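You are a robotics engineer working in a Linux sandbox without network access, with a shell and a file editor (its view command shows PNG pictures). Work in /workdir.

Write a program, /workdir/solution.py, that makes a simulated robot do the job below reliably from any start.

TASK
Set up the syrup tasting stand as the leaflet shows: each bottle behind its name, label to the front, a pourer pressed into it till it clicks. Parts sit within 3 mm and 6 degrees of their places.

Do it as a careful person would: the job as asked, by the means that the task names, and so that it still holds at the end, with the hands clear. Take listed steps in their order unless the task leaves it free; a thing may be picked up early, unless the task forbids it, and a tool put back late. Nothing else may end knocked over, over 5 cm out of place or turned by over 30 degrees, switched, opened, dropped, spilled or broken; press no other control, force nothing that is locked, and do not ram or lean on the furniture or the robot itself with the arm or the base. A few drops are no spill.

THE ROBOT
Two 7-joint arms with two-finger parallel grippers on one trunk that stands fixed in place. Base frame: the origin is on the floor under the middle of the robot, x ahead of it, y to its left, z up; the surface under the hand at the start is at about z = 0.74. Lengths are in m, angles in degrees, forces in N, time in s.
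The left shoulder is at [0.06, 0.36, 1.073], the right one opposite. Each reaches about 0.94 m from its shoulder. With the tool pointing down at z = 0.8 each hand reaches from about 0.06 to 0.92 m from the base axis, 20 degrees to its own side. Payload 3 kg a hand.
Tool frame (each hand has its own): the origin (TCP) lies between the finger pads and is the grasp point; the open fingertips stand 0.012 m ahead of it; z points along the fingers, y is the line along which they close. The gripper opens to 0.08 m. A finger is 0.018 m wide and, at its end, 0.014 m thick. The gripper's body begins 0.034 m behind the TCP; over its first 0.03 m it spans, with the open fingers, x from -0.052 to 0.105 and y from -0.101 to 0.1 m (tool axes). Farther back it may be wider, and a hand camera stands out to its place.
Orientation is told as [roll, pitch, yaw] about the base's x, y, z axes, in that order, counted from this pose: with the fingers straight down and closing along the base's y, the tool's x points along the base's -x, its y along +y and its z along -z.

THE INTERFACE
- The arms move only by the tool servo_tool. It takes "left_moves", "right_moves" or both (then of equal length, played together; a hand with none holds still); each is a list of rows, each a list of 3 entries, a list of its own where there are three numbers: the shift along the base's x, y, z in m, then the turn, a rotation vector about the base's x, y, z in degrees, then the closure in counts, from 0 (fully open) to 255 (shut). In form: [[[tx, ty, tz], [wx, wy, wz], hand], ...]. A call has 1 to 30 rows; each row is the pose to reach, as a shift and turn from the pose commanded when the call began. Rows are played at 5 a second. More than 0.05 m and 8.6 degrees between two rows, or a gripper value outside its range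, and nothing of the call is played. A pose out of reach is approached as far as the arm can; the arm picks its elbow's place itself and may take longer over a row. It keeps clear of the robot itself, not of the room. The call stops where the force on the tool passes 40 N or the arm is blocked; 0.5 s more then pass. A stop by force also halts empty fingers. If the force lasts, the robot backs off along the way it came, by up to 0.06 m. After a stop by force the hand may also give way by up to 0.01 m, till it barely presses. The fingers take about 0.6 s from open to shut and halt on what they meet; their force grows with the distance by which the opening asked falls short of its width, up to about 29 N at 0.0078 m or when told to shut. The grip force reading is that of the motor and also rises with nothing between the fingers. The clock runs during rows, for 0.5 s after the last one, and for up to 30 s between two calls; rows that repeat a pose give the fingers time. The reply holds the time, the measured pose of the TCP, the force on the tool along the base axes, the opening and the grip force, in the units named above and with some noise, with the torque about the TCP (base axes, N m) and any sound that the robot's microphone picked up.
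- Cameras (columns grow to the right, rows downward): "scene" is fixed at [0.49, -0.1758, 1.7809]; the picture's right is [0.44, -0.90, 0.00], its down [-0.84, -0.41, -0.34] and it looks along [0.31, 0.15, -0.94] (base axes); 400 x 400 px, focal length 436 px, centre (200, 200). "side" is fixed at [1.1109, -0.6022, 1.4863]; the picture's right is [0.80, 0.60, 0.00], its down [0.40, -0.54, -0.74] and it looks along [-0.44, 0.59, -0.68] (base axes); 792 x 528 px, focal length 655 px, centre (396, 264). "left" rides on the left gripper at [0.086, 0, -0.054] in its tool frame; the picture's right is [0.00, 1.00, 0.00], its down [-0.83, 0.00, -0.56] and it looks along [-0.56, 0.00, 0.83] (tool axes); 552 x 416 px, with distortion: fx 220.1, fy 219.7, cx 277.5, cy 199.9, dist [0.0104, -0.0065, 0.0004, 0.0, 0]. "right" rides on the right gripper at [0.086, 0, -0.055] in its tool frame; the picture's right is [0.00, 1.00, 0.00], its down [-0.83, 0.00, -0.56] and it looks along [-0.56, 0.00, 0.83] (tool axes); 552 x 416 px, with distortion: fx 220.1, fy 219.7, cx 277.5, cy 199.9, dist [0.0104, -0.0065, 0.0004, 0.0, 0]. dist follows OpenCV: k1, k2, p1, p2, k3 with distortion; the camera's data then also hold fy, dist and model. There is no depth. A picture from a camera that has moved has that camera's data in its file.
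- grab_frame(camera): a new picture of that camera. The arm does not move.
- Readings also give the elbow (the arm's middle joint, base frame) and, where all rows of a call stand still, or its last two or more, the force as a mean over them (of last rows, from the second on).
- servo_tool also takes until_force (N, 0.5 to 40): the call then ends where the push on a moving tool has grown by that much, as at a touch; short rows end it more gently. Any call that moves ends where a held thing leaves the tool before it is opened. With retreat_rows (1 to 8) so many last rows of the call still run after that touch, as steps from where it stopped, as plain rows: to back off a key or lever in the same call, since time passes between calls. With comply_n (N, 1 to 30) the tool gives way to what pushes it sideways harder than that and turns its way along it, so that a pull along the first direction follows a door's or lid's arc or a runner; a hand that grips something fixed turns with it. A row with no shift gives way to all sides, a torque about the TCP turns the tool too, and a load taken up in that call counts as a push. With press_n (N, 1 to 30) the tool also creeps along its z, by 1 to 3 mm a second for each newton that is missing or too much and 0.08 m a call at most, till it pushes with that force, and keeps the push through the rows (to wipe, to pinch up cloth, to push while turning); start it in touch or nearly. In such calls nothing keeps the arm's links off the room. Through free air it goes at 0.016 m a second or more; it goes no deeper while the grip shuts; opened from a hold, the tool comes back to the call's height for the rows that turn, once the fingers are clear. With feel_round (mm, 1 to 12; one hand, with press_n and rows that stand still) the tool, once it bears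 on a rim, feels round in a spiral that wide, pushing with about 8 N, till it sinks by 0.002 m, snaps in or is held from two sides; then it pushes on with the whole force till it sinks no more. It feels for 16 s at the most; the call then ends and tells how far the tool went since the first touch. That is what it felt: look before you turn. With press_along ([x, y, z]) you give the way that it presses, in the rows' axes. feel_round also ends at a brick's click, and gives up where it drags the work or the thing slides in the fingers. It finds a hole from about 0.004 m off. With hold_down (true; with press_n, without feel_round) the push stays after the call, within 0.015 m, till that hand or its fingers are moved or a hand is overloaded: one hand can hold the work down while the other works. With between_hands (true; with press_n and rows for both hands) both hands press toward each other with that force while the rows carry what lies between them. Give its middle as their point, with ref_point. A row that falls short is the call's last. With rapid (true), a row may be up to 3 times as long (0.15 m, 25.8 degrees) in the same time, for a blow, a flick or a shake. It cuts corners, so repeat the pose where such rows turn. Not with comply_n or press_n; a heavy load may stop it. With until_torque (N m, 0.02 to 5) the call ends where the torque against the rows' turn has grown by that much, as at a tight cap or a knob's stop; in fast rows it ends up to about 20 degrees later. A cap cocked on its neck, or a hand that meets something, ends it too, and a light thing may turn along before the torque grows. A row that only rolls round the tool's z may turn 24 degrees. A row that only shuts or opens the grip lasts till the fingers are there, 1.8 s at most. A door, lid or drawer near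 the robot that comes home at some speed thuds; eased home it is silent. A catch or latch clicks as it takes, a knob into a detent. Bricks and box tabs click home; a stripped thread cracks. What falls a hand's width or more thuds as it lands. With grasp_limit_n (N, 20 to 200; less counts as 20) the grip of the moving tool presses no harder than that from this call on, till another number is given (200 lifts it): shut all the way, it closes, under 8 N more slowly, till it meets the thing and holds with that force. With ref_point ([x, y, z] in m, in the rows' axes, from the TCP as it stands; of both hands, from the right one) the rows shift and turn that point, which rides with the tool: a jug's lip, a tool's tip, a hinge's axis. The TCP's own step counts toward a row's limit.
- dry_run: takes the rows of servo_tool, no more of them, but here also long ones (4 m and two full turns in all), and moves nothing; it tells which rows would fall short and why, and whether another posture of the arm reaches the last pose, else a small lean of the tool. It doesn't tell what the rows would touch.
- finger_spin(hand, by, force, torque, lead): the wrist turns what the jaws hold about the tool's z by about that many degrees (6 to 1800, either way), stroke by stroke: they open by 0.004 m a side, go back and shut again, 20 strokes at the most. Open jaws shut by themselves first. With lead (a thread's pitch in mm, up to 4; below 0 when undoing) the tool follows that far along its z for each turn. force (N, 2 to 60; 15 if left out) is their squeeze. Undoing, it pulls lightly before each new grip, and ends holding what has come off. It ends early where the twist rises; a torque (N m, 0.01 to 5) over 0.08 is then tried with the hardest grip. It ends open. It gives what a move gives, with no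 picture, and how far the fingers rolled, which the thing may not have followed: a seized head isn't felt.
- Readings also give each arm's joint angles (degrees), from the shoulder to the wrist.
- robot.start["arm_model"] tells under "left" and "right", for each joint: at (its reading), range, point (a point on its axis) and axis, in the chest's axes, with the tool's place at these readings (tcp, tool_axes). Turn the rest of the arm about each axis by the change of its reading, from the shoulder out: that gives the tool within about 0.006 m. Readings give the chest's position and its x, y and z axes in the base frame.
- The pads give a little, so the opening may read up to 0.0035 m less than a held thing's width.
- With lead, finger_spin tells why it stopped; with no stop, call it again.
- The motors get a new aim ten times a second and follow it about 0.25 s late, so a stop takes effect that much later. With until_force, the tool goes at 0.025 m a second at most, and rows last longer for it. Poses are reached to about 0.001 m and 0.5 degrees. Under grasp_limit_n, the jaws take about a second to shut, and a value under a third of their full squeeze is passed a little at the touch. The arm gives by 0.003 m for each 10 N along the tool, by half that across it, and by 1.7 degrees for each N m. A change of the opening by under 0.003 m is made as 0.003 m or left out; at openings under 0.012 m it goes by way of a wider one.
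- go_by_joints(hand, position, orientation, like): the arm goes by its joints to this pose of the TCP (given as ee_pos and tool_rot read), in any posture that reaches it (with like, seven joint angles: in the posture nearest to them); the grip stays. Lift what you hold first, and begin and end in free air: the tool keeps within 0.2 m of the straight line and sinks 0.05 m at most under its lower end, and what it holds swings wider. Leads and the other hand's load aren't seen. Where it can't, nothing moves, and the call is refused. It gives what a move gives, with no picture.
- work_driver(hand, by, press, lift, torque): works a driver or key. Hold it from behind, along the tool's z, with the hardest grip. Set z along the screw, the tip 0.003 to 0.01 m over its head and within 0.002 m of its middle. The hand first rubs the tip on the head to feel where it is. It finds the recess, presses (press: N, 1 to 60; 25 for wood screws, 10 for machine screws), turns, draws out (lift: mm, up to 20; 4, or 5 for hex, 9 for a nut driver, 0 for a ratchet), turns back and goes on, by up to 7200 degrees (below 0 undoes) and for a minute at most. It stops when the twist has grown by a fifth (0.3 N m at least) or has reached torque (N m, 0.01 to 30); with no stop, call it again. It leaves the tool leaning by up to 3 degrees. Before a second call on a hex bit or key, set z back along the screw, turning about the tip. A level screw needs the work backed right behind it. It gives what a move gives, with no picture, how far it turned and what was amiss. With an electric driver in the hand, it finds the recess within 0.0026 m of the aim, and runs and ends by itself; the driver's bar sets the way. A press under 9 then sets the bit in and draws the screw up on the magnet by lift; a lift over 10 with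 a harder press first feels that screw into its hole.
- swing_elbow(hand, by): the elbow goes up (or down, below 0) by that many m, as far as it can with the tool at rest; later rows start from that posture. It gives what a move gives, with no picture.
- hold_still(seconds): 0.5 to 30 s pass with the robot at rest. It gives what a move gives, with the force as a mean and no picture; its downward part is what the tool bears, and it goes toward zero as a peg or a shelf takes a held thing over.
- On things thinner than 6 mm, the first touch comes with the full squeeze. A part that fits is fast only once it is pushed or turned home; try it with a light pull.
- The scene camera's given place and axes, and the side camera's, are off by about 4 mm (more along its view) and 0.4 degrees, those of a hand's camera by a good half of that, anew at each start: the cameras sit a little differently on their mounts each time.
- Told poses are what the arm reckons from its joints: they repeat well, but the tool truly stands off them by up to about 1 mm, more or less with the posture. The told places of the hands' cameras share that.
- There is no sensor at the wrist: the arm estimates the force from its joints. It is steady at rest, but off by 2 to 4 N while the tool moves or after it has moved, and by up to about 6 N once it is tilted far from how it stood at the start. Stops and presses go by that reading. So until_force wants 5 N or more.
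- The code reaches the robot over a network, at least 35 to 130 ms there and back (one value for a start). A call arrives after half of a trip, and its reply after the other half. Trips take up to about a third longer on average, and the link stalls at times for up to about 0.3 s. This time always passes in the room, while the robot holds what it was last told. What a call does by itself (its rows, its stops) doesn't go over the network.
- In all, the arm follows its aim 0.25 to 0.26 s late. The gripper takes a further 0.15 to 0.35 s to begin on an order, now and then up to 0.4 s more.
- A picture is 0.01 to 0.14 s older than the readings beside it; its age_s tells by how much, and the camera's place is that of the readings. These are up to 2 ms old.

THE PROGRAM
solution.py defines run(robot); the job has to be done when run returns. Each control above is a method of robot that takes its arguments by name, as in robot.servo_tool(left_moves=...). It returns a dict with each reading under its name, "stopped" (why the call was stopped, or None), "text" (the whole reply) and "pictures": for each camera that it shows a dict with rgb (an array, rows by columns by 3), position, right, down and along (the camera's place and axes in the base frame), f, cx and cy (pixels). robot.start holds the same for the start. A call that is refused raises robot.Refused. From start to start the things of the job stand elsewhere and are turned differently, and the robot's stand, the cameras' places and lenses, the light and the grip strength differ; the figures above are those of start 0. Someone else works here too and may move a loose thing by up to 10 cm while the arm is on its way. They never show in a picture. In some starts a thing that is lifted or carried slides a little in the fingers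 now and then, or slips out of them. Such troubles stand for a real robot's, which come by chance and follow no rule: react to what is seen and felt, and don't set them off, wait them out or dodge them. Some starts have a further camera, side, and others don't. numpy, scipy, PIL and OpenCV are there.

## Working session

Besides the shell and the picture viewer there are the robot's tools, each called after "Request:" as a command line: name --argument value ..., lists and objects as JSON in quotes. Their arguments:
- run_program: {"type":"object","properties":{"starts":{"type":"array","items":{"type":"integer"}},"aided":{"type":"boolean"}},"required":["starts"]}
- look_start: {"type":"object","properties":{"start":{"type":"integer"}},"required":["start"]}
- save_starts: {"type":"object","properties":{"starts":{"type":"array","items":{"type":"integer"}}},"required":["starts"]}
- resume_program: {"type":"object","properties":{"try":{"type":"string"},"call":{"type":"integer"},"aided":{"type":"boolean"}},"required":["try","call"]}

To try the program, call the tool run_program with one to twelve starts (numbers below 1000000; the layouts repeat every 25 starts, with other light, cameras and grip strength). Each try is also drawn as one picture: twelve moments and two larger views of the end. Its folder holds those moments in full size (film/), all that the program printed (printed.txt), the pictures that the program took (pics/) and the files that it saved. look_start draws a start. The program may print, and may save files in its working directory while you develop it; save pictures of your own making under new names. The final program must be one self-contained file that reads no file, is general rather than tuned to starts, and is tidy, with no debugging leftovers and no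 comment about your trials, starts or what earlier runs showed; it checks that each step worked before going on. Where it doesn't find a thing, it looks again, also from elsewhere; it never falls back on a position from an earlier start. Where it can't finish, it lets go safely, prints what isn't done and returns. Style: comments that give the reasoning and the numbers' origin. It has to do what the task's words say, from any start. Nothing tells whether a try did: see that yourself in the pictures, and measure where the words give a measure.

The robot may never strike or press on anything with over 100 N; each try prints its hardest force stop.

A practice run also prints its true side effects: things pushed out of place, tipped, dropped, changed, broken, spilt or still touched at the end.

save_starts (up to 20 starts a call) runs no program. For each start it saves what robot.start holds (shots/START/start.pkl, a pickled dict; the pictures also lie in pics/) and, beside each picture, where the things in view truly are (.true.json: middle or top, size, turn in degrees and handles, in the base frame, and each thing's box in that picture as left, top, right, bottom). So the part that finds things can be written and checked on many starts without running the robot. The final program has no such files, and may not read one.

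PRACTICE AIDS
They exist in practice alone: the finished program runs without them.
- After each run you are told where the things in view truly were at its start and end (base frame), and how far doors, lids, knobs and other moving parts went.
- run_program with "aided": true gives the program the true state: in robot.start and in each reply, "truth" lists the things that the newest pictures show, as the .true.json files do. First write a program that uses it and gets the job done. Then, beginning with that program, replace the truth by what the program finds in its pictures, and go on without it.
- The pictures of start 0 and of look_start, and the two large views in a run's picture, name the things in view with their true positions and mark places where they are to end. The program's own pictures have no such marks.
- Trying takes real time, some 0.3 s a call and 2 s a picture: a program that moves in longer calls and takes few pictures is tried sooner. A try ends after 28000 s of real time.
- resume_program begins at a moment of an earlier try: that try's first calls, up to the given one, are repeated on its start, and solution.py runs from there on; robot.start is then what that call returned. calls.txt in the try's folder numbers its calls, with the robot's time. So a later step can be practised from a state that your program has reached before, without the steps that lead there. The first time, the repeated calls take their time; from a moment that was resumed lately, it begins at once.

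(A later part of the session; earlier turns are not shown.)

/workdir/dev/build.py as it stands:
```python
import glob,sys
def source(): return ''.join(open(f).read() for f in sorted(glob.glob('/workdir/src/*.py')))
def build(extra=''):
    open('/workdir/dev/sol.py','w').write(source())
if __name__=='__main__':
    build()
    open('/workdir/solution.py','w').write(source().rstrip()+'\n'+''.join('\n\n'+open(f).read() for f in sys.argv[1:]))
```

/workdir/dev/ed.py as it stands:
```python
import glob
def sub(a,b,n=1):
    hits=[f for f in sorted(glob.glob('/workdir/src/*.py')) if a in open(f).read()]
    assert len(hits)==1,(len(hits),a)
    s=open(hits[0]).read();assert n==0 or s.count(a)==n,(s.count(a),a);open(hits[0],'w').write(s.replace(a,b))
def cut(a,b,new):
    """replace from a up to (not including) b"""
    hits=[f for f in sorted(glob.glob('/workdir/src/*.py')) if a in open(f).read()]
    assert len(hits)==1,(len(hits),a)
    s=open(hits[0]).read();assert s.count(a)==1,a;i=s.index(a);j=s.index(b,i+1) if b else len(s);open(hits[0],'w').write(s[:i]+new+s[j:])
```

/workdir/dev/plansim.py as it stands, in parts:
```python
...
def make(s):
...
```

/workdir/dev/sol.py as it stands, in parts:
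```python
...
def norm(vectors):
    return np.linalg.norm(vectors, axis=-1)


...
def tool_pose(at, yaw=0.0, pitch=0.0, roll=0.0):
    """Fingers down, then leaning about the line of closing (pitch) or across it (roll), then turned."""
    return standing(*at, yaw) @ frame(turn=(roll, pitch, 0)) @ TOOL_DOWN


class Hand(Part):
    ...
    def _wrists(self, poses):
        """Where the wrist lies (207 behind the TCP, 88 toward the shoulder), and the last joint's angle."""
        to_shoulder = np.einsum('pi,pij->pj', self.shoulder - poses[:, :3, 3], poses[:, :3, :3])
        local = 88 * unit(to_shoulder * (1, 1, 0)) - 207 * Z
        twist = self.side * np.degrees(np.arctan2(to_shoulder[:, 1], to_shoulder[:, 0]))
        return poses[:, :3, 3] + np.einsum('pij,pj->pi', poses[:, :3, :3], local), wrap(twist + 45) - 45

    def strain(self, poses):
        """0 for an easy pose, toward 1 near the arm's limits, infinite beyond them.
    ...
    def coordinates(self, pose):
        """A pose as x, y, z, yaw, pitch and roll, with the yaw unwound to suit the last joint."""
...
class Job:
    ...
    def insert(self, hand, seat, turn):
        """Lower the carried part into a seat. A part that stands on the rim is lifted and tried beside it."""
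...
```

```bash
cd /workdir && cat runs/010_start5/log.txt | head -20; cat > /tmp/a.py <<'EOF'
import sys;sys.path.insert(0,'/workdir/dev')
from plansim import *
job=make(5)
for hand in job.hands:
  for x, y, z, yaw in ((660, 480, 1000, -75), (620, 300, 1020, 0), (660, 30, 1000, 75),(660, 30, 1000, -15), (660, 30, 1000, -105)):
    p=tool_pose((x, y * hand.side, z), yaw * hand.side);w,t=hand._wrists(p[None])
    print(hand.name,hand.strain(p),norm(w-hand.shoulder),t,hand.coordinates(p))
EOF
python3 /tmp/a.py; cat dev/kin.py; cat dev/survey_solution.py | tail -30
```

```text
[   0    0.0]  survey
[   0    0.0]    sweep left
[   1    2.8]      > servo r 11r  [ 449.4 -519.6 1049.8] [ 0.  -0.1  0. ] F [ 1.2  2.1 -0.3] w80.0 q [ -6 -21 -16 144  -7  57 -17] 
[   2    5.8]      > servo l 12r  [660.  480.2 999.7] [ -0.2  -0.2 -75. ] F [-0.6 -2.8 -0.2] w80.0 q [ -4  15  -8 110   3  56 -88] 
[   3    5.8]      look #1 left (659.3,480.3,999.8 y-74.9 l0.1) open 80.0
[   4    9.1]      > servo l 13r  [ 620.4  299.9 1020. ] [ 0.1  0.1 -0.1] F [-1.5 -1.  -1.1] w80.0 q [ 12   6  -6 119   1  55   6] 
[   5    9.1]      look #2 left (620.2,299.9,1020.0 y-0.2 l0.1) open 80.0
[   5    9.1]      ! the left hand has no free way
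[   5    9.1]    ! the left hand has no free way
[   5    9.1]  Traceback (most recent call last):
  File "solution.py", line 1428, in run
    try: _run(_Robot(robot))
         ~~~~^^^^^^^^^^^^^^^
  File "solution.py", line 1331, in run
    job.work()
    ~~~~~~~~^^
  File "solution.py", line 1306, in work
    self.survey()
    ~~~~~~~~~~~^^
  File "solution.py", line 1357, in g
left [0.] [540.7] [-86.3] [ 660.  480. 1000.  -75.    0.    0.]
left [0.] [499.52] [6.13] [ 620.  300. 1020.    0.    0.    0.]
left [inf] [611.65] [103.82] [ 660.   30. 1000.   75.    0.    0.]
left [0.] [611.65] [13.82] [ 660.   30. 1000.  -15.    0.    0.]
left [0.] [611.65] [-76.18] [ 660.   30. 1000. -105.    0.    0.]
right [0.] [540.74] [-86.32] [ 660. -480. 1000.   75.    0.    0.]
right [0.] [499.49] [6.11] [ 620. -300. 1020.    0.    0.    0.]
right [inf] [611.55] [103.8] [ 660.  -30. 1000.  -75.    0.    0.]
right [0.] [611.55] [13.8] [ 660.  -30. 1000.   15.    0.    0.]
right [0.] [611.55] [-76.2] [ 660.  -30. 1000.  105.    0.    0.]
import numpy as np,pickle
from scipy.spatial.transform import Rotation as Rot
from scipy.optimize import least_squares
class Arm:
    def __init__(s,m,chest=(0,0,1.073)):
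        s.at=np.array(m['at']);s.rng=np.array(m['range']);s.pt=np.array(m['point'])+chest;s.ax=np.array(m['axis'])
        s.ax/=np.linalg.norm(s.ax,axis=1)[:,None]
        s.tcp=np.array(m['tcp'])+chest;s.R=Rot.from_matrix(np.array(m['tool_axes']).T).as_matrix()
    def fk(s,q):
        R=np.eye(3);t=np.zeros(3);P=[];A=[]
        for i in range(7):
            P.append(R@s.pt[i]+t);A.append(R@s.ax[i])
            Ri=Rot.from_rotvec(s.ax[i]*np.radians(q[i]-s.at[i])).as_matrix()
            t=R@(s.pt[i]-Ri@s.pt[i])+t;R=R@Ri
        return R@s.tcp+t,R@s.R,np.array(P),np.array(A)
    def ik(s,p,R,q0=None):
        q0=s.at if q0 is None else q0
        def f(q):
            a,b,_,_=s.fk(q)
            return np.r_[(a-p)*1000,Rot.from_matrix(b@R.T).as_rotvec()*200,(q[2])*0.003]
        r=least_squares(f,np.clip(q0,s.rng[:,0]+1,s.rng[:,1]-1),bounds=(s.rng[:,0],s.rng[:,1]))
        return r.x,np.linalg.norm(r.fun[:6])
def arms(start):
    d=pickle.load(open(f'/workdir/shots/{start}/start.pkl','rb'))
    return {h:Arm(d['arm_model'][h]) for h in('left','right')}
    """tool pose putting the hand camera at pos looking along; picture's down = world up-ish"""
    a=np.array(along,float);a/=np.linalg.norm(a)
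    u=np.array(up,float);d=u-a*(u@a);d/=np.linalg.norm(d)
    r=np.cross(d,a)
    Ct=np.array([[0,1,0],[-0.8275,0,-0.5615],[-0.5615,0,0.8275]]).T
    R=np.array([r,d,a]).T@Ct.T
    R=Rot.from_matrix(R).as_matrix()
    return np.array(pos)-R@np.array([0.086,0,-0.054]),R
def look(b,h,target,dist,az,el,name):
    a,e=np.radians([az,el])
    al=np.array([np.cos(a)*np.cos(e),np.sin(a)*np.cos(e),-np.sin(e)])
    p,R=campose(np.array(target)-al*dist,al,up=(np.cos(a)*np.sin(e),np.sin(a)*np.sin(e),np.cos(e)))
    b.move(h,p,R,extra=1)
    b.snap(h,name)
def Rz(d): return Rot.from_euler('z',d,degrees=True).as_matrix()
def G(w): return int(round(255*(1-w/0.08)))
def show(o,h,tag=''): print(tag,o['clock'],(o['stopped'] or '')[:20],o[h+'_ee_pos'],o[h+'_tool_rot'],'F',o[h+'_force'],o[h+'_ft_torque'],'w',o[h+'_grip_width'],o[h+'_grasp_force'], [l[:200] for l in o['text'].split('chest axes')[1].split('\n')[1:] if not l.startswith('stopped in')])
def run(robot):
    b=Bot(robot)
    b.move('right',[0.45,-0.5,1.05],rpy(0,0,0))
    for h,s in(('left',1),('right',-1)):
        for i,(p,y) in enumerate([([.62,.30,1.02],0),([.66,.48,1.0],-75),([.66,.03,1.0],75),([.66,.03,1.0],-15),([.66,.03,1.0],-105)]):
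            if i==0: b.move(h,[.56,.36*s,1.04],rpy(0,0,0))
            if i==2: b.move(h,[.66,.25*s,1.02],rpy(0,0,0))
            o=b.move(h,[p[0],p[1]*s,p[2]],rpy(0,0,y*s),extra=1,step=.05,astep=8.5)
            g=robot.grab_frame(camera=h);g['reading']={k:v for k,v in o.items() if k not in('pictures','truth')}
            pickle.dump(g,open(f'{h[0]}{i}.pkl','wb'))
            print(h,i,o[h+'_joint angles'])
        b.move(h,[0.45,0.5*s,1.05],rpy(0,0,0),step=.05)
    b.snap('scene','scene')
```

```bash
cd /workdir && python3 - <<'EOF'
import sys;sys.path.insert(0,'/workdir/dev')
from ed import *
sub("(660, 30, 1000, 75),","(660, 30, 1000, 68),")
EOF
python3 dev/build.py dev/tail.py
```

```text
(no output)
```

Request:
run_program --starts '[5,10]' --aided true

```text
start 5: the program ran to its end; ended at 315 s after 164 calls; force stops 0; side effects: ts rose is still touched; picture: runs/011_start5/film.png
truly, at the start (base frame, m): tasting stand base middle [0.748, -0.009, 0.753], turned -95.0 degrees; lemon taster bottle middle [0.597, 0.154, 0.789], turned -74.0 degrees; rose taster bottle middle [0.762, 0.4, 0.789], turned 89.0 degrees; mint taster bottle middle [0.64, 0.25, 0.789], turned -109.0 degrees; grape taster bottle middle [0.617, 0.35, 0.789], turned -61.0 degrees; caramel taster bottle middle [0.79, 0.269, 0.789], turned -92.0 degrees; sign post middle [0.819, -0.25, 0.833], turned -72.0 degrees; sign post middle [0.841, -0.316, 0.833], turned -72.0 degrees; drip grid middle [0.591, -0.064, 0.748], turned 109.0 degrees; tasting sign middle [0.911, 0.168, 0.775], turned -91.0 degrees; syrup pourer middle [0.628, -0.272, 0.779], turned -108.0 degrees; syrup pourer middle [0.614, -0.315, 0.779], turned -108.0 degrees; syrup pourer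 middle [0.6, -0.357, 0.779], turned -108.0 degrees; syrup pourer middle [0.668, -0.309, 0.779], turned -108.0 degrees; syrup pourer middle [0.654, -0.352, 0.779], turned -108.0 degrees; pourer block middle [0.638, -0.323, 0.75], turned -108.0 degrees
truly, at the end (base frame, m): tasting stand base middle [0.644, -0.04, 0.753], turned -80.0 degrees; lemon taster bottle middle [0.597, 0.154, 0.789], turned -74.0 degrees; rose taster bottle middle [0.449, 0.521, 1.03], turned 0.0 degrees; mint taster bottle middle [0.65, -0.039, 0.802], turned -80.0 degrees; grape taster bottle middle [0.66, -0.094, 0.802], turned -80.0 degrees; caramel taster bottle middle [0.67, -0.149, 0.802], turned -80.0 degrees; sign post middle [0.819, -0.25, 0.833], turned -72.0 degrees; sign post middle [0.841, -0.316, 0.833], turned -72.0 degrees; drip grid middle [0.602, -0.047, 0.768], turned 100.0 degrees; tasting sign middle [0.911, 0.168, 0.775], turned -91.0 degrees; syrup pourer middle [0.628, -0.272, 0.779], turned -108.0 degrees; syrup pourer middle [0.614, -0.315, 0.779], turned -108.0 degrees; syrup pourer middle [0.6, -0.357, 0.779], turned -108.0 degrees; syrup pourer middle [0.668, -0.309, 0.779], turned -108.0 degrees; syrup pourer middle [0.654, -0.352, 0.779], turned -108.0 degrees; pourer block middle [0.638, -0.323, 0.75], turned -108.0 degrees
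Setback: the rose bottle does not go into its place.
Not done: the lemon bottle in its pocket, the rose bottle in its pocket, a pourer in the lemon bottle, a pourer in the rose bottle, a pourer in the mint bottle, a pourer in the grape bottle, a pourer in the caramel bottle, the left post in its socket, the right post in its socket, the sign in the posts.

start 10: the program ran to its end; ended at 242 s after 129 calls; force stops 0; side effects: ts rose is still touched; picture: runs/011_start10/film.png
truly, at the start (base frame, m): tasting stand base middle [0.848, -0.04, 0.753], turned -163.0 degrees; lemon taster bottle middle [0.651, 0.244, 0.789], turned -74.0 degrees; rose taster bottle middle [0.741, 0.425, 0.789], turned -101.0 degrees; mint taster bottle middle [0.777, 0.326, 0.789], turned -90.0 degrees; grape taster bottle middle [0.694, 0.316, 0.789], turned -61.0 degrees; caramel taster bottle middle [0.785, 0.203, 0.789], turned -100.0 degrees; sign post middle [0.821, -0.253, 0.833], turned -112.0 degrees; sign post middle [0.795, -0.318, 0.833], turned -112.0 degrees; drip grid middle [0.616, 0.006, 0.748], turned -103.0 degrees; tasting sign middle [0.85, 0.268, 0.775], turned -87.0 degrees; syrup pourer middle [0.66, -0.259, 0.779], turned -104.0 degrees; syrup pourer middle [0.649, -0.302, 0.779], turned -104.0 degrees; syrup pourer middle [0.639, -0.346, 0.779], turned -104.0 degrees; syrup pourer middle [0.703, -0.293, 0.779], turned -104.0 degrees; syrup pourer middle [0.692, -0.337, 0.779], turned -104.0 degrees; pourer block middle [0.674, -0.308, 0.75], turned -104.0 degrees
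truly, at the end (base frame, m): tasting stand base middle [0.642, -0.027, 0.753], turned -102.0 degrees; lemon taster bottle middle [0.672, 0.081, 0.802], turned -103.0 degrees; rose taster bottle middle [0.448, 0.52, 1.03], turned 0.0 degrees; mint taster bottle middle [0.777, 0.326, 0.789], turned -90.0 degrees; grape taster bottle middle [0.694, 0.316, 0.789], turned -61.0 degrees; caramel taster bottle middle [0.785, 0.203, 0.789], turned -100.0 degrees; sign post middle [0.821, -0.253, 0.833], turned -112.0 degrees; sign post middle [0.795, -0.318, 0.833], turned -112.0 degrees; drip grid middle [0.6, -0.017, 0.768], turned -102.0 degrees; tasting sign middle [0.85, 0.268, 0.775], turned -87.0 degrees; syrup pourer middle [0.66, -0.259, 0.779], turned -104.0 degrees; syrup pourer middle [0.649, -0.302, 0.779], turned -104.0 degrees; syrup pourer middle [0.639, -0.346, 0.779], turned -104.0 degrees; syrup pourer middle [0.703, -0.293, 0.779], turned -104.0 degrees; syrup pourer middle [0.692, -0.337, 0.779], turned -104.0 degrees; pourer block middle [0.674, -0.308, 0.75], turned -104.0 degrees
Setback: the rose bottle does not go into its place.
Not done: the rose bottle in its pocket, the mint bottle in its pocket, the grape bottle in its pocket, the caramel bottle in its pocket, a pourer in the lemon bottle, a pourer in the rose bottle, a pourer in the mint bottle, a pourer in the grape bottle, a pourer in the caramel bottle, the left post in its socket, the right post in its socket, the sign in the posts.
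```

```bash
cd /workdir && cut -c1-230 runs/011_start10/log.txt | sed -n '26,260p'
```

```text
[  22   39.6]    find base .
[  22   39.6]      fit 10v #10: base d[ 3.6 -2.1  0. ][-0.   0.   0.5] n5564 s0.29 E[ 2.1 -4.9  0.8] -178.5 t0
[  22   39.6]      fit 10v #10: base d[-3.5 -1.4  0. ][-0.  -0.  -0.9] n5590 s0.53 E[ 0.9 -1.6  0.8] 0.1 t0
[  22   39.6]      = True 0.7s
[  22   39.6]    fit 10v #10: base d[ 0.4 -1.8 -0. ][0.  0.  0.1] n5624 s0.86 E[0.  0.  0.8] 0.2 t0
[  22   39.6]    find base .
[  22   39.6]      fit 10v #10: base d[ 5.6 -0.8  0. ][-0.  -0.  -0.9] n5632 s0.45 E[ 0.6 -0.   0.8] -179.9 t0
[  22   39.6]      fit 10v #10: base d[-5.5  0.8  0. ][ 0.   0.  -0.9] n5625 s0.84 E[ 0.5 -0.1  0.8] 0.1 t0
[  22   39.6]      = True 0.7s
[  22   39.6]    find drip grid .
[  22   39.6]      fit 10v #10: drip grid d[-5.   0.9  0. ][-0.  -0.   0.7] n6025 s0.78 E[3.5 9.3 0. ] -0.3 t0
[  22   39.6]      fit 10v #10: drip grid d[-5.  1.  0.][-0.   0.   0.7] n6018 s0.80 E[ 1.2 -0.4  0. ] -0.3 t0
[  22   39.6]      fit 10v #10: drip grid d[-5.   1.1  0. ][-0.   0.   0.7] n6005 s0.78 E[ -1.1 -10.1   0. ] -0.3 t0
[  22   39.6]      = True 1.1s
[  22   39.6]    find lemon bottle .
[  22   39.6]      fit 10v #10: lemon bottle d[0.7 0.5 0. ][ 0.  -0.  15.1] n944 s0.63 E[0.7 0.5 0. ] 89.1 t0
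[  22   39.6]      = True 0.4s
[  22   39.6]    find rose bottle .
[  22   39.6]      fit 10v #10: rose bottle d[-2.6  4.1 -0. ][-0.  -0.  -1.5] n699 s0.62 E[ 1.5  0.2 -0. ] 179.5 t0
[  22   39.6]      = True 0.4s
[  22   39.6]    find mint bottle .
[  22   39.6]      fit 10v #10: mint bottle d[-2.3 -1.8  0. ][0.  0.  1.1] n708 s0.59 E[0.7 0.2 0. ] 91.1 t0
[  22   39.6]      = True 0.4s
[  22   39.6]    find grape bottle .
[  22   39.6]      fit 10v #10: grape bottle d[0.4 3.3 0. ][ 0.  -0.  -1.2] n715 s0.63 E[0.7 0.  0. ] 89.8 t0
[  22   39.6]      = True 0.5s
[  22   39.6]    find caramel bottle .
[  22   39.6]      fit 10v #10: caramel bottle d[3.7 0.7 0. ][ 0.  -0.  -0.5] n821 s0.64 E[ 1.  -0.2  0. ] 179.5 t0
[  22   39.6]      = True 0.5s
[  22   39.6]    find pourer block .
[  22   39.6]      fit 10v #10: pourer block d[-1.8 -1.   0. ][0.  0.  1.4] n1906 s0.83 E[ 0.5 -1.   0. ] 0.4 t0
[  22   39.6]      = True 0.9s
[  22   39.6]    find post block .
[  22   39.6]      fit 10v #10: post block d[1.4 2.  0. ][ 0.  -0.  -0.4] n1917 s0.94 E
[  22   39.6]      = True 0.9s
[  22   39.6]    find sign rest .
[  22   39.6]      fit 10v #10: sign rest d[-3.  -3.1 -0. ][ 0.  -0.   0.9] n1049 s0.93 E
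[  22   39.6]      = True 0.7s
[  22   39.6]    find leaflet .
[  22   39.6]      = True 0.8s
[  22   39.6]    fit 10v #10: 
                      base d[ 0.1 -0.1 -0. ][ 0.  0. -0.] n5528 s0.86 E[ 0.4 -0.   0.8] 0.1 t0 
                      drip grid d[ 0.  -0.3  0. ][-0.  0.  0.] n5987 s0.81 E[ 0.9 -0.4  0. ] -0.3 t0 
                      lemon bottle d[-0.1  0.  -0. ][ 0. -0.  0.] n944 s0.63 E[0.6 0.6 0. ] 89.1 t0 
                      rose bottle d[ 0.   0.1 -0. ][-0. -0. -0.] n615 s0.70 E[ 1.4  0.2 -0. ] 179.4 t0 
                      mint bottle d[-0.1  0.   0. ][0. 0. 0.] n692 s0.60 E[0.6 0.2 0. ] 91.2 t0 
                      grape bottle d[-0.1  0.1 -0. ][ 0. -0. -0.] n716 s0.64 E[0.6 0.1 0. ] 89.8 t0 
                      caramel bottle d[0.  0.2 0. ][ 0.  -0.   0.1] n820 s0.63 E[ 0.8 -0.2  0. ] 179.6 t0 
                      pourer block d[-0.1 -0.1  0. ][0. 0. 0.] n1902 s0.83 E[ 0.3 -0.8  0. ] 0.4 t0 
                      post block d[-0.2 -0.1  0. ][ 0. -0.  0.] n1915 s0.95 E 
                      sign rest d[-0.1 -0.2 -0. ][ 0. -0. -0.] n1046 s0.93 E
[  22   39.6]    find_lost .
[  22   39.6]      find_label lemon bottle .
[  22   39.6]        read_label lemon bottle .
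[  22   39.6]          = 1.360610507762283 0.0s
[  22   39.6]      find_label rose bottle .
[  22   39.6]        read_label rose bottle .
[  22   39.6]          = 1.7290734676342798 0.0s
[  22   39.6]      find_label mint bottle .
[  22   39.6]        read_label mint bottle .
[  22   39.6]          = 2.656599947213026 0.0s
[  22   39.6]      find_label grape bottle .
[  22   39.6]        read_label grape bottle .
[  22   39.6]          = 1.7618623618806462 0.0s
[  22   39.6]      find_label caramel bottle .
[  22   39.6]        read_label caramel bottle .
[  22   39.6]          = 3.7685206188193145 0.0s
[  22   39.6]    = None 9.8s
[  22   39.6]  find_lost
[  22   39.6]  fill right drip grid G(30.0,0.0,22.4 y180.0 l20.0)w29.4 turn 0 cost 1.4
[  22   39.6]    take right drip grid G(30.0,0.0,22.4 y180.0 l20.0)w29.4
[  23   51.6]      > servo r 9r  [609.4 -24.2 790.1] [  0.2 -20.   76.7] F [-1.4 -1.6 -0.7] w80.1 q [  8  41  22 114   7  15 -59] 
[  24   51.6]      look #11 right (609.3,-23.5,790.4 y76.8 l19.9) open 80.1
[  24   51.6]      fit 1v #11: 
                      base d[-1.2 -1.5  0. ][-0.  0.  0.] n93 s0.94 E[1.1 1.8 0.8] 0.2 t0 
                      drip grid d[-0.9 -0.6  0. ][ 0.  0. -0.] n511 s0.89 E[0.5 0.7 0. ] -0.3 t0 
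                      lemon bottle d[-1.3  0.3  0. ][-0.  -0.   1.8] n68 s0.78 E[0.5 1.9 0. ] 0.9 t0 
                      rose bottle d[-0.1 -0.5 -0. ][-0.   0.  -0.1] n17 s1.00 E[ 0.9  0.4 -0. ] -0.7 t0 
                      mint bottle d[-2.7  0.5  0. ][-0.  -0.   0.1] n63 s0.59 E[1.1 2.9 0. ] 1.2 t0 
                      grape bottle d[-1.8  0.2  0. ][ 0.  -0.   0.2] n29 s0.97 E[-0.1  1.7  0. ] -0.1 t0 
                      caramel bottle d[-2.2 -0.1  0. ][-0.  -0.   0.6] n40 s0.25 E[1.1 2.  0. ] 0.2 t0 
                      sign rest d[-0.   0.7  0. ][-0.   0.  -0.7] n14 s0.86 E
[  25   53.0]      > servo r 3r  [610.  -22.8 789.6] [  0.2 -20.   76.7] F [-1.8 -2.7  0. ] w44.1 q [  8  41  22 114   6  15 -59] 
[  26   53.8]      > servo r 1r  [610.  -22.8 789.6] [  0.2 -20.   76.7] F [-1.8 -2.6  0.1] w44.1 q [  8  41  22 114   6  15 -59] 
[  27   56.0]      > servo r 8r {'until_force': 7.0} [609.9 -22.6 762.1] [  0.2 -20.   76.7] F [-1.4 -2.1 -0.9] w44.1 q [  9  45  21 112   6  13 -59] 
[  28   57.7]      > servo r 1r  [609.9 -22.6 762.1] [  0.2 -19.9  76.7] F [-1.4 -2.5 -0.1] w29.4 q [  9  45  21 112   6  13 -59] 
[  28   57.7]      = (609.6,-22.5,790.0 y76.7 l20.0) 0.3s
[  29   59.5]    > servo r 6r  [609.7 -22.7 789.9] [  0.2 -19.9  76.7] F [-1.1 -1.2 -1.5] w29.4 q [  8  41  22 114   6  15 -59] 
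[  29   59.5]    insert right the drip grid in its trough 0
[  30   60.9]      > servo r 4r  [663.7 -41.5 828.7] [  0.1 -20.   71.4] F [-2.6 -1.  -2.5] w29.4 q [  9  40  19 107   9  22 -57] 
[  31   63.4]      > servo r 10r  [807.2  -5.4 809.6] [  0.1 -20.2  17.2] F [-2.9 -1.5 -2.2] w29.4 q [ 33  64 -11  64  10  33   5] 
[  31   63.4]      measure right the drip grid in its trough
[  32   63.4]        look #12 right (807.5,-4.9,810.1 y17.2 l20.3) open 29.4
[  32   63.4]        fit 1v #12: jaws d[ 0.7 -0.  -0.9][ 0.1 -0.1  0. ] n310 s0.89 E[0.3 0.7 0.5] 0.2 t0
[  32   63.4]        fit 1v #12: jaws d[ 0.7 -0.  -0.9][ 0.  -0.1  0. ] n310 s0.89 E[0.3 0.7 0.5] 0.2 t0
[  32   63.4]        fit 1v #12: 
                      base d[ 2.4  0.8 -0. ][ 0.  -0.  -0.8] n141 s0.57 E[-1.   0.3  0.8] -0.7 t0 
                      caramel bottle d[-1.4 -0.6  0. ][ 0.  -0.   0.1] n36 s0.97 E[0.5 1.3 0. ] -0.3 t0 
                      sign rest d[-2.1  0.9 -0. ][0.  0.  0.1] n107 s0.74 E[ 2.4  2.2 -0. ] -0.0 t0
[  33   65.0]      > servo r 3r  [807.4  -6.9 809.9] [  0.  -19.7  16.3] F [-1.3 -2.4 -0.9] w29.4 q [ 33  64 -11  64  10  34   6] 
[  34   67.9]      > servo r 12r {'until_force': 7.0} [807.7  -6.7 782. ] [  0.1 -19.9  16.5] F [-1.8 -2.5  2.2] w29.4 q [ 32  67 -11  62  10  32   6] 
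[  35   69.1]    > servo r 3r  [807.8  -6.9 782.1] [  0.1 -19.8  16.5] F [-3.2 -0.6  0.2] w29.4 q [ 32  67 -11  62  10  32   6] 
[  35   69.1]    release right G(30.0,0.0,22.4 y180.0 l20.0)w29.4 base the drip grid in its trough
[  36   70.1]      > servo r 1r  [808.   -7.4 782.3] [  0.1 -19.8  16.5] F [-0.9 -0.7 -0.5] w43.5 q [ 32  67 -11  62  10  32   6] 
[  37   71.7]      > servo r 5r  [807.9  -7.2 809.9] [  0.1 -19.8  16.5] F [-2.7 -2.8 -1.1] w43.5 q [ 33  64 -11  64  10  34   6] 
[  37   71.7]  inspect
[  37   71.7]    look_at . . .
[  38   76.3]      > servo r 19r  [ 450.1 -520.5 1050.2] [-0.1  0.1 -0.2] F [-2.1 -2.2 -0.4] w43.5 q [ 12 -24 -33 143 -15  59 -10] 
[  39   80.7]      > servo l 18r  [814.3  22.9 891.7] [  0.1 -20.2 -60.2] F [-0.6 -0.8  0.6] w80.1 q [  8  59  23  63  -9  45 -37] 
[  40   81.4]      > servo l 1r  [814.4  23.2 891.8] [  0.1 -20.2 -60.2] F [-0.7 -0.7  0.6] w80.1 q [  8  59  23  63  -9  45 -37] 
[  41   81.4]      look #13 left (814.8,23.8,891.8 y-60.1 l20.3) open 80.1
[  41   81.4]    fit 1v #13: 
                      base d[-2.1 -0.1 -0. ][ 0.  -0.   0.7] n1066 s0.86 E[1.  1.  0.7] 0.0 t0 
                      pourer block d[-0.9 -0.2 -0. ][ 0.  0. -0.] n267 s0.80 E 
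                      post block d[-0.1  0.1 -0. ][0.  0.  0.5] n163 s0.99 E 
                      sign rest d[ 1.6 -0.3 -0. ][ 0.   0.  -0.3] n23 s0.96 E[ 2.2  0.6 -0. ] -0.4 t0
[  41   81.4]    look_at . . .
[  42   84.1]      > servo l 8r  [ 673.9   35.2 1003. ] [ -0.2 -20.1 -20.1] F [-1.4  0.2  0.5] w80.1 q [ 18  21  10 107 -11  32  16] 
[  43   84.8]      > servo l 1r  [ 674.2   35.2 1002.8] [ -0.2 -20.  -20.2] F [-1.3  0.2  0.4] w80.1 q [ 18  21  10 107 -11  32  16] 
[  44   84.8]      look #14 left (674.2,36.0,1003.0 y-20.2 l20.1) open 80.1
[  44   84.8]    fit 1v #14: 
                      base d[0.3 0.5 0. ][-0.  0.  0.] n1064 s0.90 E[0.9 0.4 0.7] 0.0 t0 
                      mint bottle d[ 1.9 -0.4 -0. ][ 0.   0.  -0.5] n26 s1.00 E[0.7 1.  0. ] 0.7 t0 
                      caramel bottle d[-0.8 -0.2 -0. ][0.  0.  0.7] n149 s0.70 E[0.8 0.6 0. ] 0.3 t0 
                      pourer block d[0.9 0.2 0. ][ 0. -0. -0.] n253 s0.79 E 
                      post block d[0.2 0.7 0. ][ 0.   0.  -0.5] n398 s0.98 E 
                      sign rest d[ 1.5 -0.4 -0. ][ 0.  -0.  -0.4] n126 s0.97 E[ 2.1  0.6 -0. ] -0.4 t0
[  44   84.8]    fit 2v #14: 
                      base d[ 0.2 -0.4 -0. ][-0.   0.   0.1] n2110 s0.89 E[0.6 0.8 0.7] 0.1 t0 
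                      drip grid d[-0.4  0.2 -0.5][-0.5  0.1  0. ] n1058 s0.98 E[0.7 0.9 0.5] 0.0 t0
[  44   84.8]  find_lost
[  44   84.8]  slide_base
[  44   84.8]    base_move 531.0
[  44   84.8]    take right base G(56.0,47.0,29.4 y180.0 l10.0)w41.5
[  45   91.7]      > servo l 16r  [ 449.8  519.8 1049.6] [-0.2  0.4  0. ] F [-0.2 -0.4 -0.3] w80.1 q [ -9 -21 -13 143  -5  58 -18] 
[  46   95.4]      > servo r 15r  [ 722.  -129.4  963.1] [-0.1 -9.7  2.9] F [-0.7 -2.2 -0.5] w80.1 q [ 33  29 -15  98   6  45  13] 
[  47   97.4]      > servo r 7r  [ 809.2 -101.2  799.7] [-0.1 -9.8 16.8] F [-1.9 -1.9 -0.9] w80.1 q [24 61 -7 67  8 43 -1] 
[  48   97.4]      look #15 right (809.2,-100.9,799.8 y16.8 l9.9) open 80.1
[  48   97.4]      fit 1v #15: 
                      base d[ 0.7  0.1 -0. ][0.  0.  0.1] n533 s0.84 E[-0.   0.5  0.7] 0.2 t0 
                      post block d[-0.1 -0.9  0. ][0.  0.  0.2] n44 s0.89 E[ 0.3 -0.8  0. ] -0.1 t0 
                      sign rest d[-1.3  0.2  0. ][ 0.  -0.   0.2] n41 s0.80 E
[  49   98.9]      > servo r 3r  [ 809.2 -101.1  800. ] [-0.1 -9.9 17.3] F [-0.7 -1.8 -1.4] w54.0 q [24 61 -7 67  8 43 -2] 
[  50   99.7]      > servo r 1r  [ 809.2 -101.1  799.9] [-0.1 -9.9 17.3] F [-0.7 -1.6 -1.3] w54.0 q [24 61 -7 67  8 43 -2] 
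[  51  102.1]      > servo r 9r {'until_force': 7.0} [ 808.6 -101.2  769.6] [-0.1 -9.9 17.3] F [-0.9 -1.6 -0.3] w54.0 q [24 64 -7 65  8 41 -2] 
[  52  104.2]      > servo r 1r  [ 808.6 -101.1  769.8] [-0.1 -9.9 17.3] F [-0.8 -1.7  0.3] w41.4 q [24 64 -7 65  8 41 -2] 
[  52  104.2]      = (808.4,-101.0,800.0 y17.2 l10.0) 0.4s
[  53  108.6]    > servo r 19r {'until_force': 15} [ 730.8 -122.4  768.3] [  0.2 -10.   26.4] F [ 0.7 -2.1 -0.4] w42.3 q [ 22  50  -3  94   7  27 -12] 
[  54  113.5]    > servo r 22r {'until_force': 15} [685.5 -99.2 769.2] [ 0.  -9.9 79.6] F [ 3.  -1.1 -1. ] w47.4 q [ 10  47  13  99  -1  30 -60] 
[  55  115.3]    > servo r 6r {'until_force': 15} [675.  -94.2 769.5] [-0.4 -9.9 91. ] F [ 0.7 -1.5 -0.9] w47.1 q [  7  46  16 100  -4  31 -70] 
[  55  115.3]    release right G(56.0,47.0,29.4 y180.0 l10.0)w41.5
[  56  116.5]      > servo r 1r  [675.1 -93.9 769.6] [ 0.1 -9.7 92. ] F [-1.9 -1.5 -1.5] w54.0 q [  7  47  16 100  -4  32 -71] 
[  57  118.1]      > servo r 5r  [675.2 -94.7 800.2] [ 0.2 -9.7 92. ] F [-0.9 -2.4 -2. ] w54.0 q [  6  43  17 101  -4  35 -70] 
[  57  118.1]    inspect
[  57  118.1]      look_at . . .
[  58  121.3]        > servo r 12r  [ 589.  -232.3  992.2] [ 0.3 -0.9 33.1] F [-0.4 -1.7 -0.8] w54.0 q [  8   4   5 126   0  49 -20] 
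[  59  124.1]        > servo r 11r  [ 450.  -520.2 1049.9] [0.2 0.3 0.4] F [-1.  -1.7 -1.4] w54.0 q [-10 -21 -12 143  -5  57 -19] 
[  60  128.3]        > servo l 18r  [646.  -40.4 909.9] [0.3 0.2 0. ] F [-1.3  0.7  0.5] w80.1 q [25 39 12 86 -9 56 39] 
[  61  129.1]        > servo l 1r  [646.1 -40.3 910.1] [0.3 0.2 0. ] F [-1.2  0.5  0.2] w80.1 q [25 39 12 86 -9 56 39] 
[  62  129.1]        look #16 left (646.5,-39.7,910.4 y0.1 l0.2) open 80.1
[  62  129.1]      fit 1v #16: 
                      base d[-3.5 -0.3  0. ][ 0.   0.  -1.2] n1054 s0.14 E[-15.   -8.5   0.8] 11.7 t0 
                      lemon bottle d[ 1.4 -0.4 -0. ][0.  0.  0.1] n34 s0.91 E[0.5 0.5 0. ] 0.9 t0 
                      mint bottle d[ 2.  -0.1 -0. ][-0.   0.  -0.5] n37 s0.95 E[1.  0.8 0. ] 0.7 t0 
                      caramel bottle d[-0.   0.5 -0. ][-0.   0.  -0.2] n150 s0.63 E[1.3 0.5 0. ] 0.1 t0 
                      pourer block d[0.1 0.3 0. ][ 0.   0.  -0.1] n209 s0.70 E[ 0.7 -1.   0. ] 0.3 t0 
                      post block d[0.3 1.8 0. ][-0.  -0.  -0.5] n210 s0.99 E 
                      sign rest d[ 1.2 -0.4 -0. ][ 0. -0. -1.] n63 s0.75 E
[  62  129.1]      look_at . . .
[  63  131.6]        > servo l 7r  [468.8 -39.3 892.1] [ -0.1 -19.9   0. ] F [-1.1 -0.3  0.6] w80.1 q [ 43  16   1 130 -37  23  78] 
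[  64  132.4]        > servo l 1r  [469.  -39.5 892.6] [ -0.1 -19.8   0. ] F [-1.1 -0.1  0.6] w80.1 q [ 43  16   1 130 -37  24  77] 
[  65  132.4]        look #17 left (469.3,-39.1,892.7 y0.0 l19.9) open 80.1
[  65  132.4]      fit 1v #17: 
                      lemon bottle d[0.9 0.8 0. ][ 0.  -0.  -1.4] n136 s0.76 E[1.5 1.3 0. ] -0.5 t0 
                      rose bottle d[-0.9  0.8  0. ][-0.  -0.   0.3] n18 s1.00 E[ 2.3  0.9 -0. ] -0.3 t0 
                      mint bottle d[1.4 1.4 0. ][-0.   0.  -0.6] n98 s0.76 E[2.5 1.6 0. ] 0.6 t0 
                      grape bottle d[-0.9  2.2  0. ][-0.  -0.   0.4] n74 s0.59 E[2.1 1.9 0. ] 0.2 t0 
                      caramel bottle d[-0.5  1.4  0. ][-0.  0.  0.] n53 s0.60 E[2.8 0.8 0. ] 0.1 t0 
                      pourer block d[0.7 1.3 0. ][-0.  -0.  -0.2] n347 s0.79 E[ 1.8 -2.   0. ] 0.1 t0 
                      post block d[-0.   1.8  0. ][-0.  -0.  -0.1] n49 s0.94 E 
                      sign rest d[-0.2  2.2  0. ][-0.   0.   1.2] n92 s0.95 E
[  65  132.4]    = True 3.7s
[  65  132.4]  find_lost
[  65  132.4]    look_at . . .
[  66  134.8]      > servo l 7r  [637.9 -39.3 925.4] [-0.2  0.2 -0.1] F [-0.7 -0.8 -0.2] w80.1 q [26 36 11 89 -8 56 39] 
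[  67  135.6]      > servo l 1r  [637.8 -39.3 925.4] [-0.2  0.1 -0.1] F [-0.8 -1.  -0.2] w80.1 q [26 36 11 89 -8 56 39] 
[  68  135.6]      look #18 left (638.1,-39.2,925.4 y-0.0 l0.2) open 80.1
[  68  135.6]    fit 1v #18: 
                      lemon bottle d[ 0.8 -1.1 -0. ][ 0.  -0.   0.3] n47 s1.00 E[0.6 0.2 0. ] -0.3 t0 
                      mint bottle d[ 1.3 -1.7 -0. ][ 0.   0.  -0.2] n50 s0.80 E[0.8 0.2 0. ] 0.5 t0 
                      grape bottle d[ 0.6 -1.1 -0. ][-0.   0.  -0.3] n5 s1.00 E[1.4 0.8 0. ] -0.2 t0 
                      caramel bottle d[ 0.9 -1.2 -0. ][-0.   0.  -0.2] n149 s0.62 E[1.5 0.1 0. ] -0.0 t0 
                      pourer block d[-0.4 -1.3 -0. ][0.  0.  0.2] n262 s0.73 E[ 0.7 -1.3  0. ] 0.3 t0 
                      post block d[ 0.2 -1.9  0. ][ 0.  -0.   0.3] n212 s0.99 E 
                      sign rest d[ 1.  -2.3 -0. ][ 0.  -0.  -0.6] n68 s0.75 E
[  68  135.6]    look_at . . .
[  69  141.0]      > servo l 22r  [674.  -23.4 954.1] [   0.3  -16.9 -137.6] F [-1.5 -0.5 -0.2] w80.1 q [   0   50   42   74  -15   70 -100] 
[  70  142.6]      > servo l 5r  [680.3 -19.6 957.6] [   0.3  -20.2 -159.8] F [-1.  -0.5  0. ] w80.1 q [   5   58   43   57  -19   87 -122] 
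[  71  143.4]      > servo l 1r  [680.4 -19.7 957.8] [   0.3  -20.2 -159.7] F [-1.  -0.5  0. ] w80.1 q [   5   58   43   57  -19   87 -121] 
[  72  143.4]      look #19 left (681.0,-19.3,957.7 y-159.7 l20.1) open 80.1
[  72  143.4]    fit 1v #19: 
                      pourer block d[-0.7 -0.   0. ][ 0.  -0.   0.2] n267 s0.76 E[ 0.8 -0.6  0. ] 0.5 t0
[  72  143.4]    find base .
[  72  143.4]      fit 2v #19: base d[ 1.1 -2.1 -0. ][ 0.  -0.  -0.4] n1998 s0.90 E[0.8 0.4 0.7] -0.4 t0
[  72  143.4]      fit 2v #19: base d[-1.3  1.1  0. ][ 0.  -0.  -0.5] n2033 s0.26 E[ 1.6 -0.   0.8] 179.5 t0
[  72  143.4]      = True 1.0s
[  72  143.4]  fill left lemon bottle G(0.0,0.0,69.0 y0.0 l0.0)w38.5 turn 0 cost 0.0
[  72  143.4]    take left lemon bottle G(0.0,0.0,69.0 y0.0 l0.0)w38.5
[  73  148.6]      > servo l 17r  [650.9 243.5 872.1] [  0.    0.1 -74.3] F [-0.9 -0.9  1.6] w80.1 q [-12  27  24 116 -17  41 -52] 
[  74  148.6]      look #20 left (651.4,243.7,872.1 y-74.3 l0.0) open 80.1
[  74  148.6]      fit 1v #20: 
                      base d[-0.2 -0.4  0. ][ 0.  -0.   0.1] n771 s0.96 E[0.4 0.7 0.7] -0.3 t0 
                      lemon bottle d[-0.3 -0.  -0. ][-0.  -0.   0.3] n153 s0.69 E[0.5 0.5 0. ] -0.0 t0 
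                      mint bottle d[ 0.1  1.3 -0. ][ 0.  -0.  -0.8] n56 s0.91 E[2.  0.1 0. ] -0.3 t0 
                      grape bottle d[ 0.6 -2.2  0. ][ 0.  -0.   0.3] n148 s0.27 E[0.5 0.3 0. ] 0.4 t0 
                      caramel bottle d[ 0.6 -0.4  0. ][-0.  0. -0.] n79 s0.37 E[ 1.  -0.3  0. ] -0.1 t0 
                      sign rest d[ 0.   0.7 -0. ][0.  0.  0.2] n75 s1.00 E[ 2.6 -0.1 -0. ] -0.5 t0
[  75  150.1]      > servo l 3r  [650.6 244.6 872.2] [  0.    0.1 -74.4] F [-0.9 -0.7  1.6] w51.9 q [-12  27  24 116 -17  41 -52] 
[  76  150.9]      > servo l 1r  [650.6 244.6 872.2] [  0.    0.1 -74.4] F [-0.9 -0.6  1.6] w51.9 q [-12  27  24 116 -17  41 -52] 
[  77  154.4]      > servo l 15r {'until_force': 7.0} [650.7 244.4 809.3] [  0.    0.1 -74.4] F [-1.7 -0.5  1.9] w51.9 q [-10  34  21 115 -21  34 -49] 
[  78  156.1]      > servo l 1r  [650.7 244.3 809.4] [  0.    0.1 -74.4] F [-1.9 -0.8  2.5] w38.4 q [-10  34  21 115 -21  34 -49] 
[  78  156.1]      = (651.5,244.5,872.0 y-74.0 l0.0) 0.3s
[  79  158.7]    > servo l 10r  [651.  244.  872.2] [  0.    0.1 -74.4] F [-1.3 -0.6 -2. ] w38.4 q [-12  27  24 116 -17  41 -52] 
[  79  158.7]    insert left the lemon bottle in its pocket 0
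[  80  160.3]      > servo l 5r  [656.5 131.6 868.6] [ -0.1   0.1 -74.8] F [-0.4  0.9 -1.1] w38.4 q [ -2  33  24 107 -19  44 -42] 
[  81  162.1]      > servo l 6r  [671.8  81.6 857.2] [  -0.1    0.1 -102.4] F [-1.7 -0.5 -2.9] w38.4 q [  0  41  28  98 -24  48 -63] 
[  81  162.1]      measure left the lemon bottle in its pocket
[  82  162.1]        look #21 left (672.4,82.5,857.0 y-102.4 l0.0) open 38.4
[  82  162.1]        fit 1v #21: jaws d[-4.2 -0.   3.4][ 0.   3.  -0.2] n83 s0.67 E[-0.3 -2.5 -3.3] -0.2 t0
[  82  162.1]        fit 1v #21: 
                      base d[-0.6  0.4 -0. ][-0.  -0.  -0.1] n327 s0.85 E[0.9 1.2 0.7] -0.4 t0 
                      pourer block d[0.5 0.  0. ][-0.   0.   0.1] n5 s1.00 E 
                      post block d[-0.1 -0.7 -0. ][-0.  -0.   0.6] n34 s1.00 E 
                      sign rest d[-0.3  0.2  0. ][-0.  -0.   0.4] n5 s1.00 E[ 2.8  0.2 -0. ] -0.1 t0
[  83  163.6]      > servo l 3r  [673.1  85.7 860.4] [   0.    -2.8 -102.9] F [-0.5 -0.8 -2.4] w38.4 q [ -3  40  30  98 -22  47 -66] 
```

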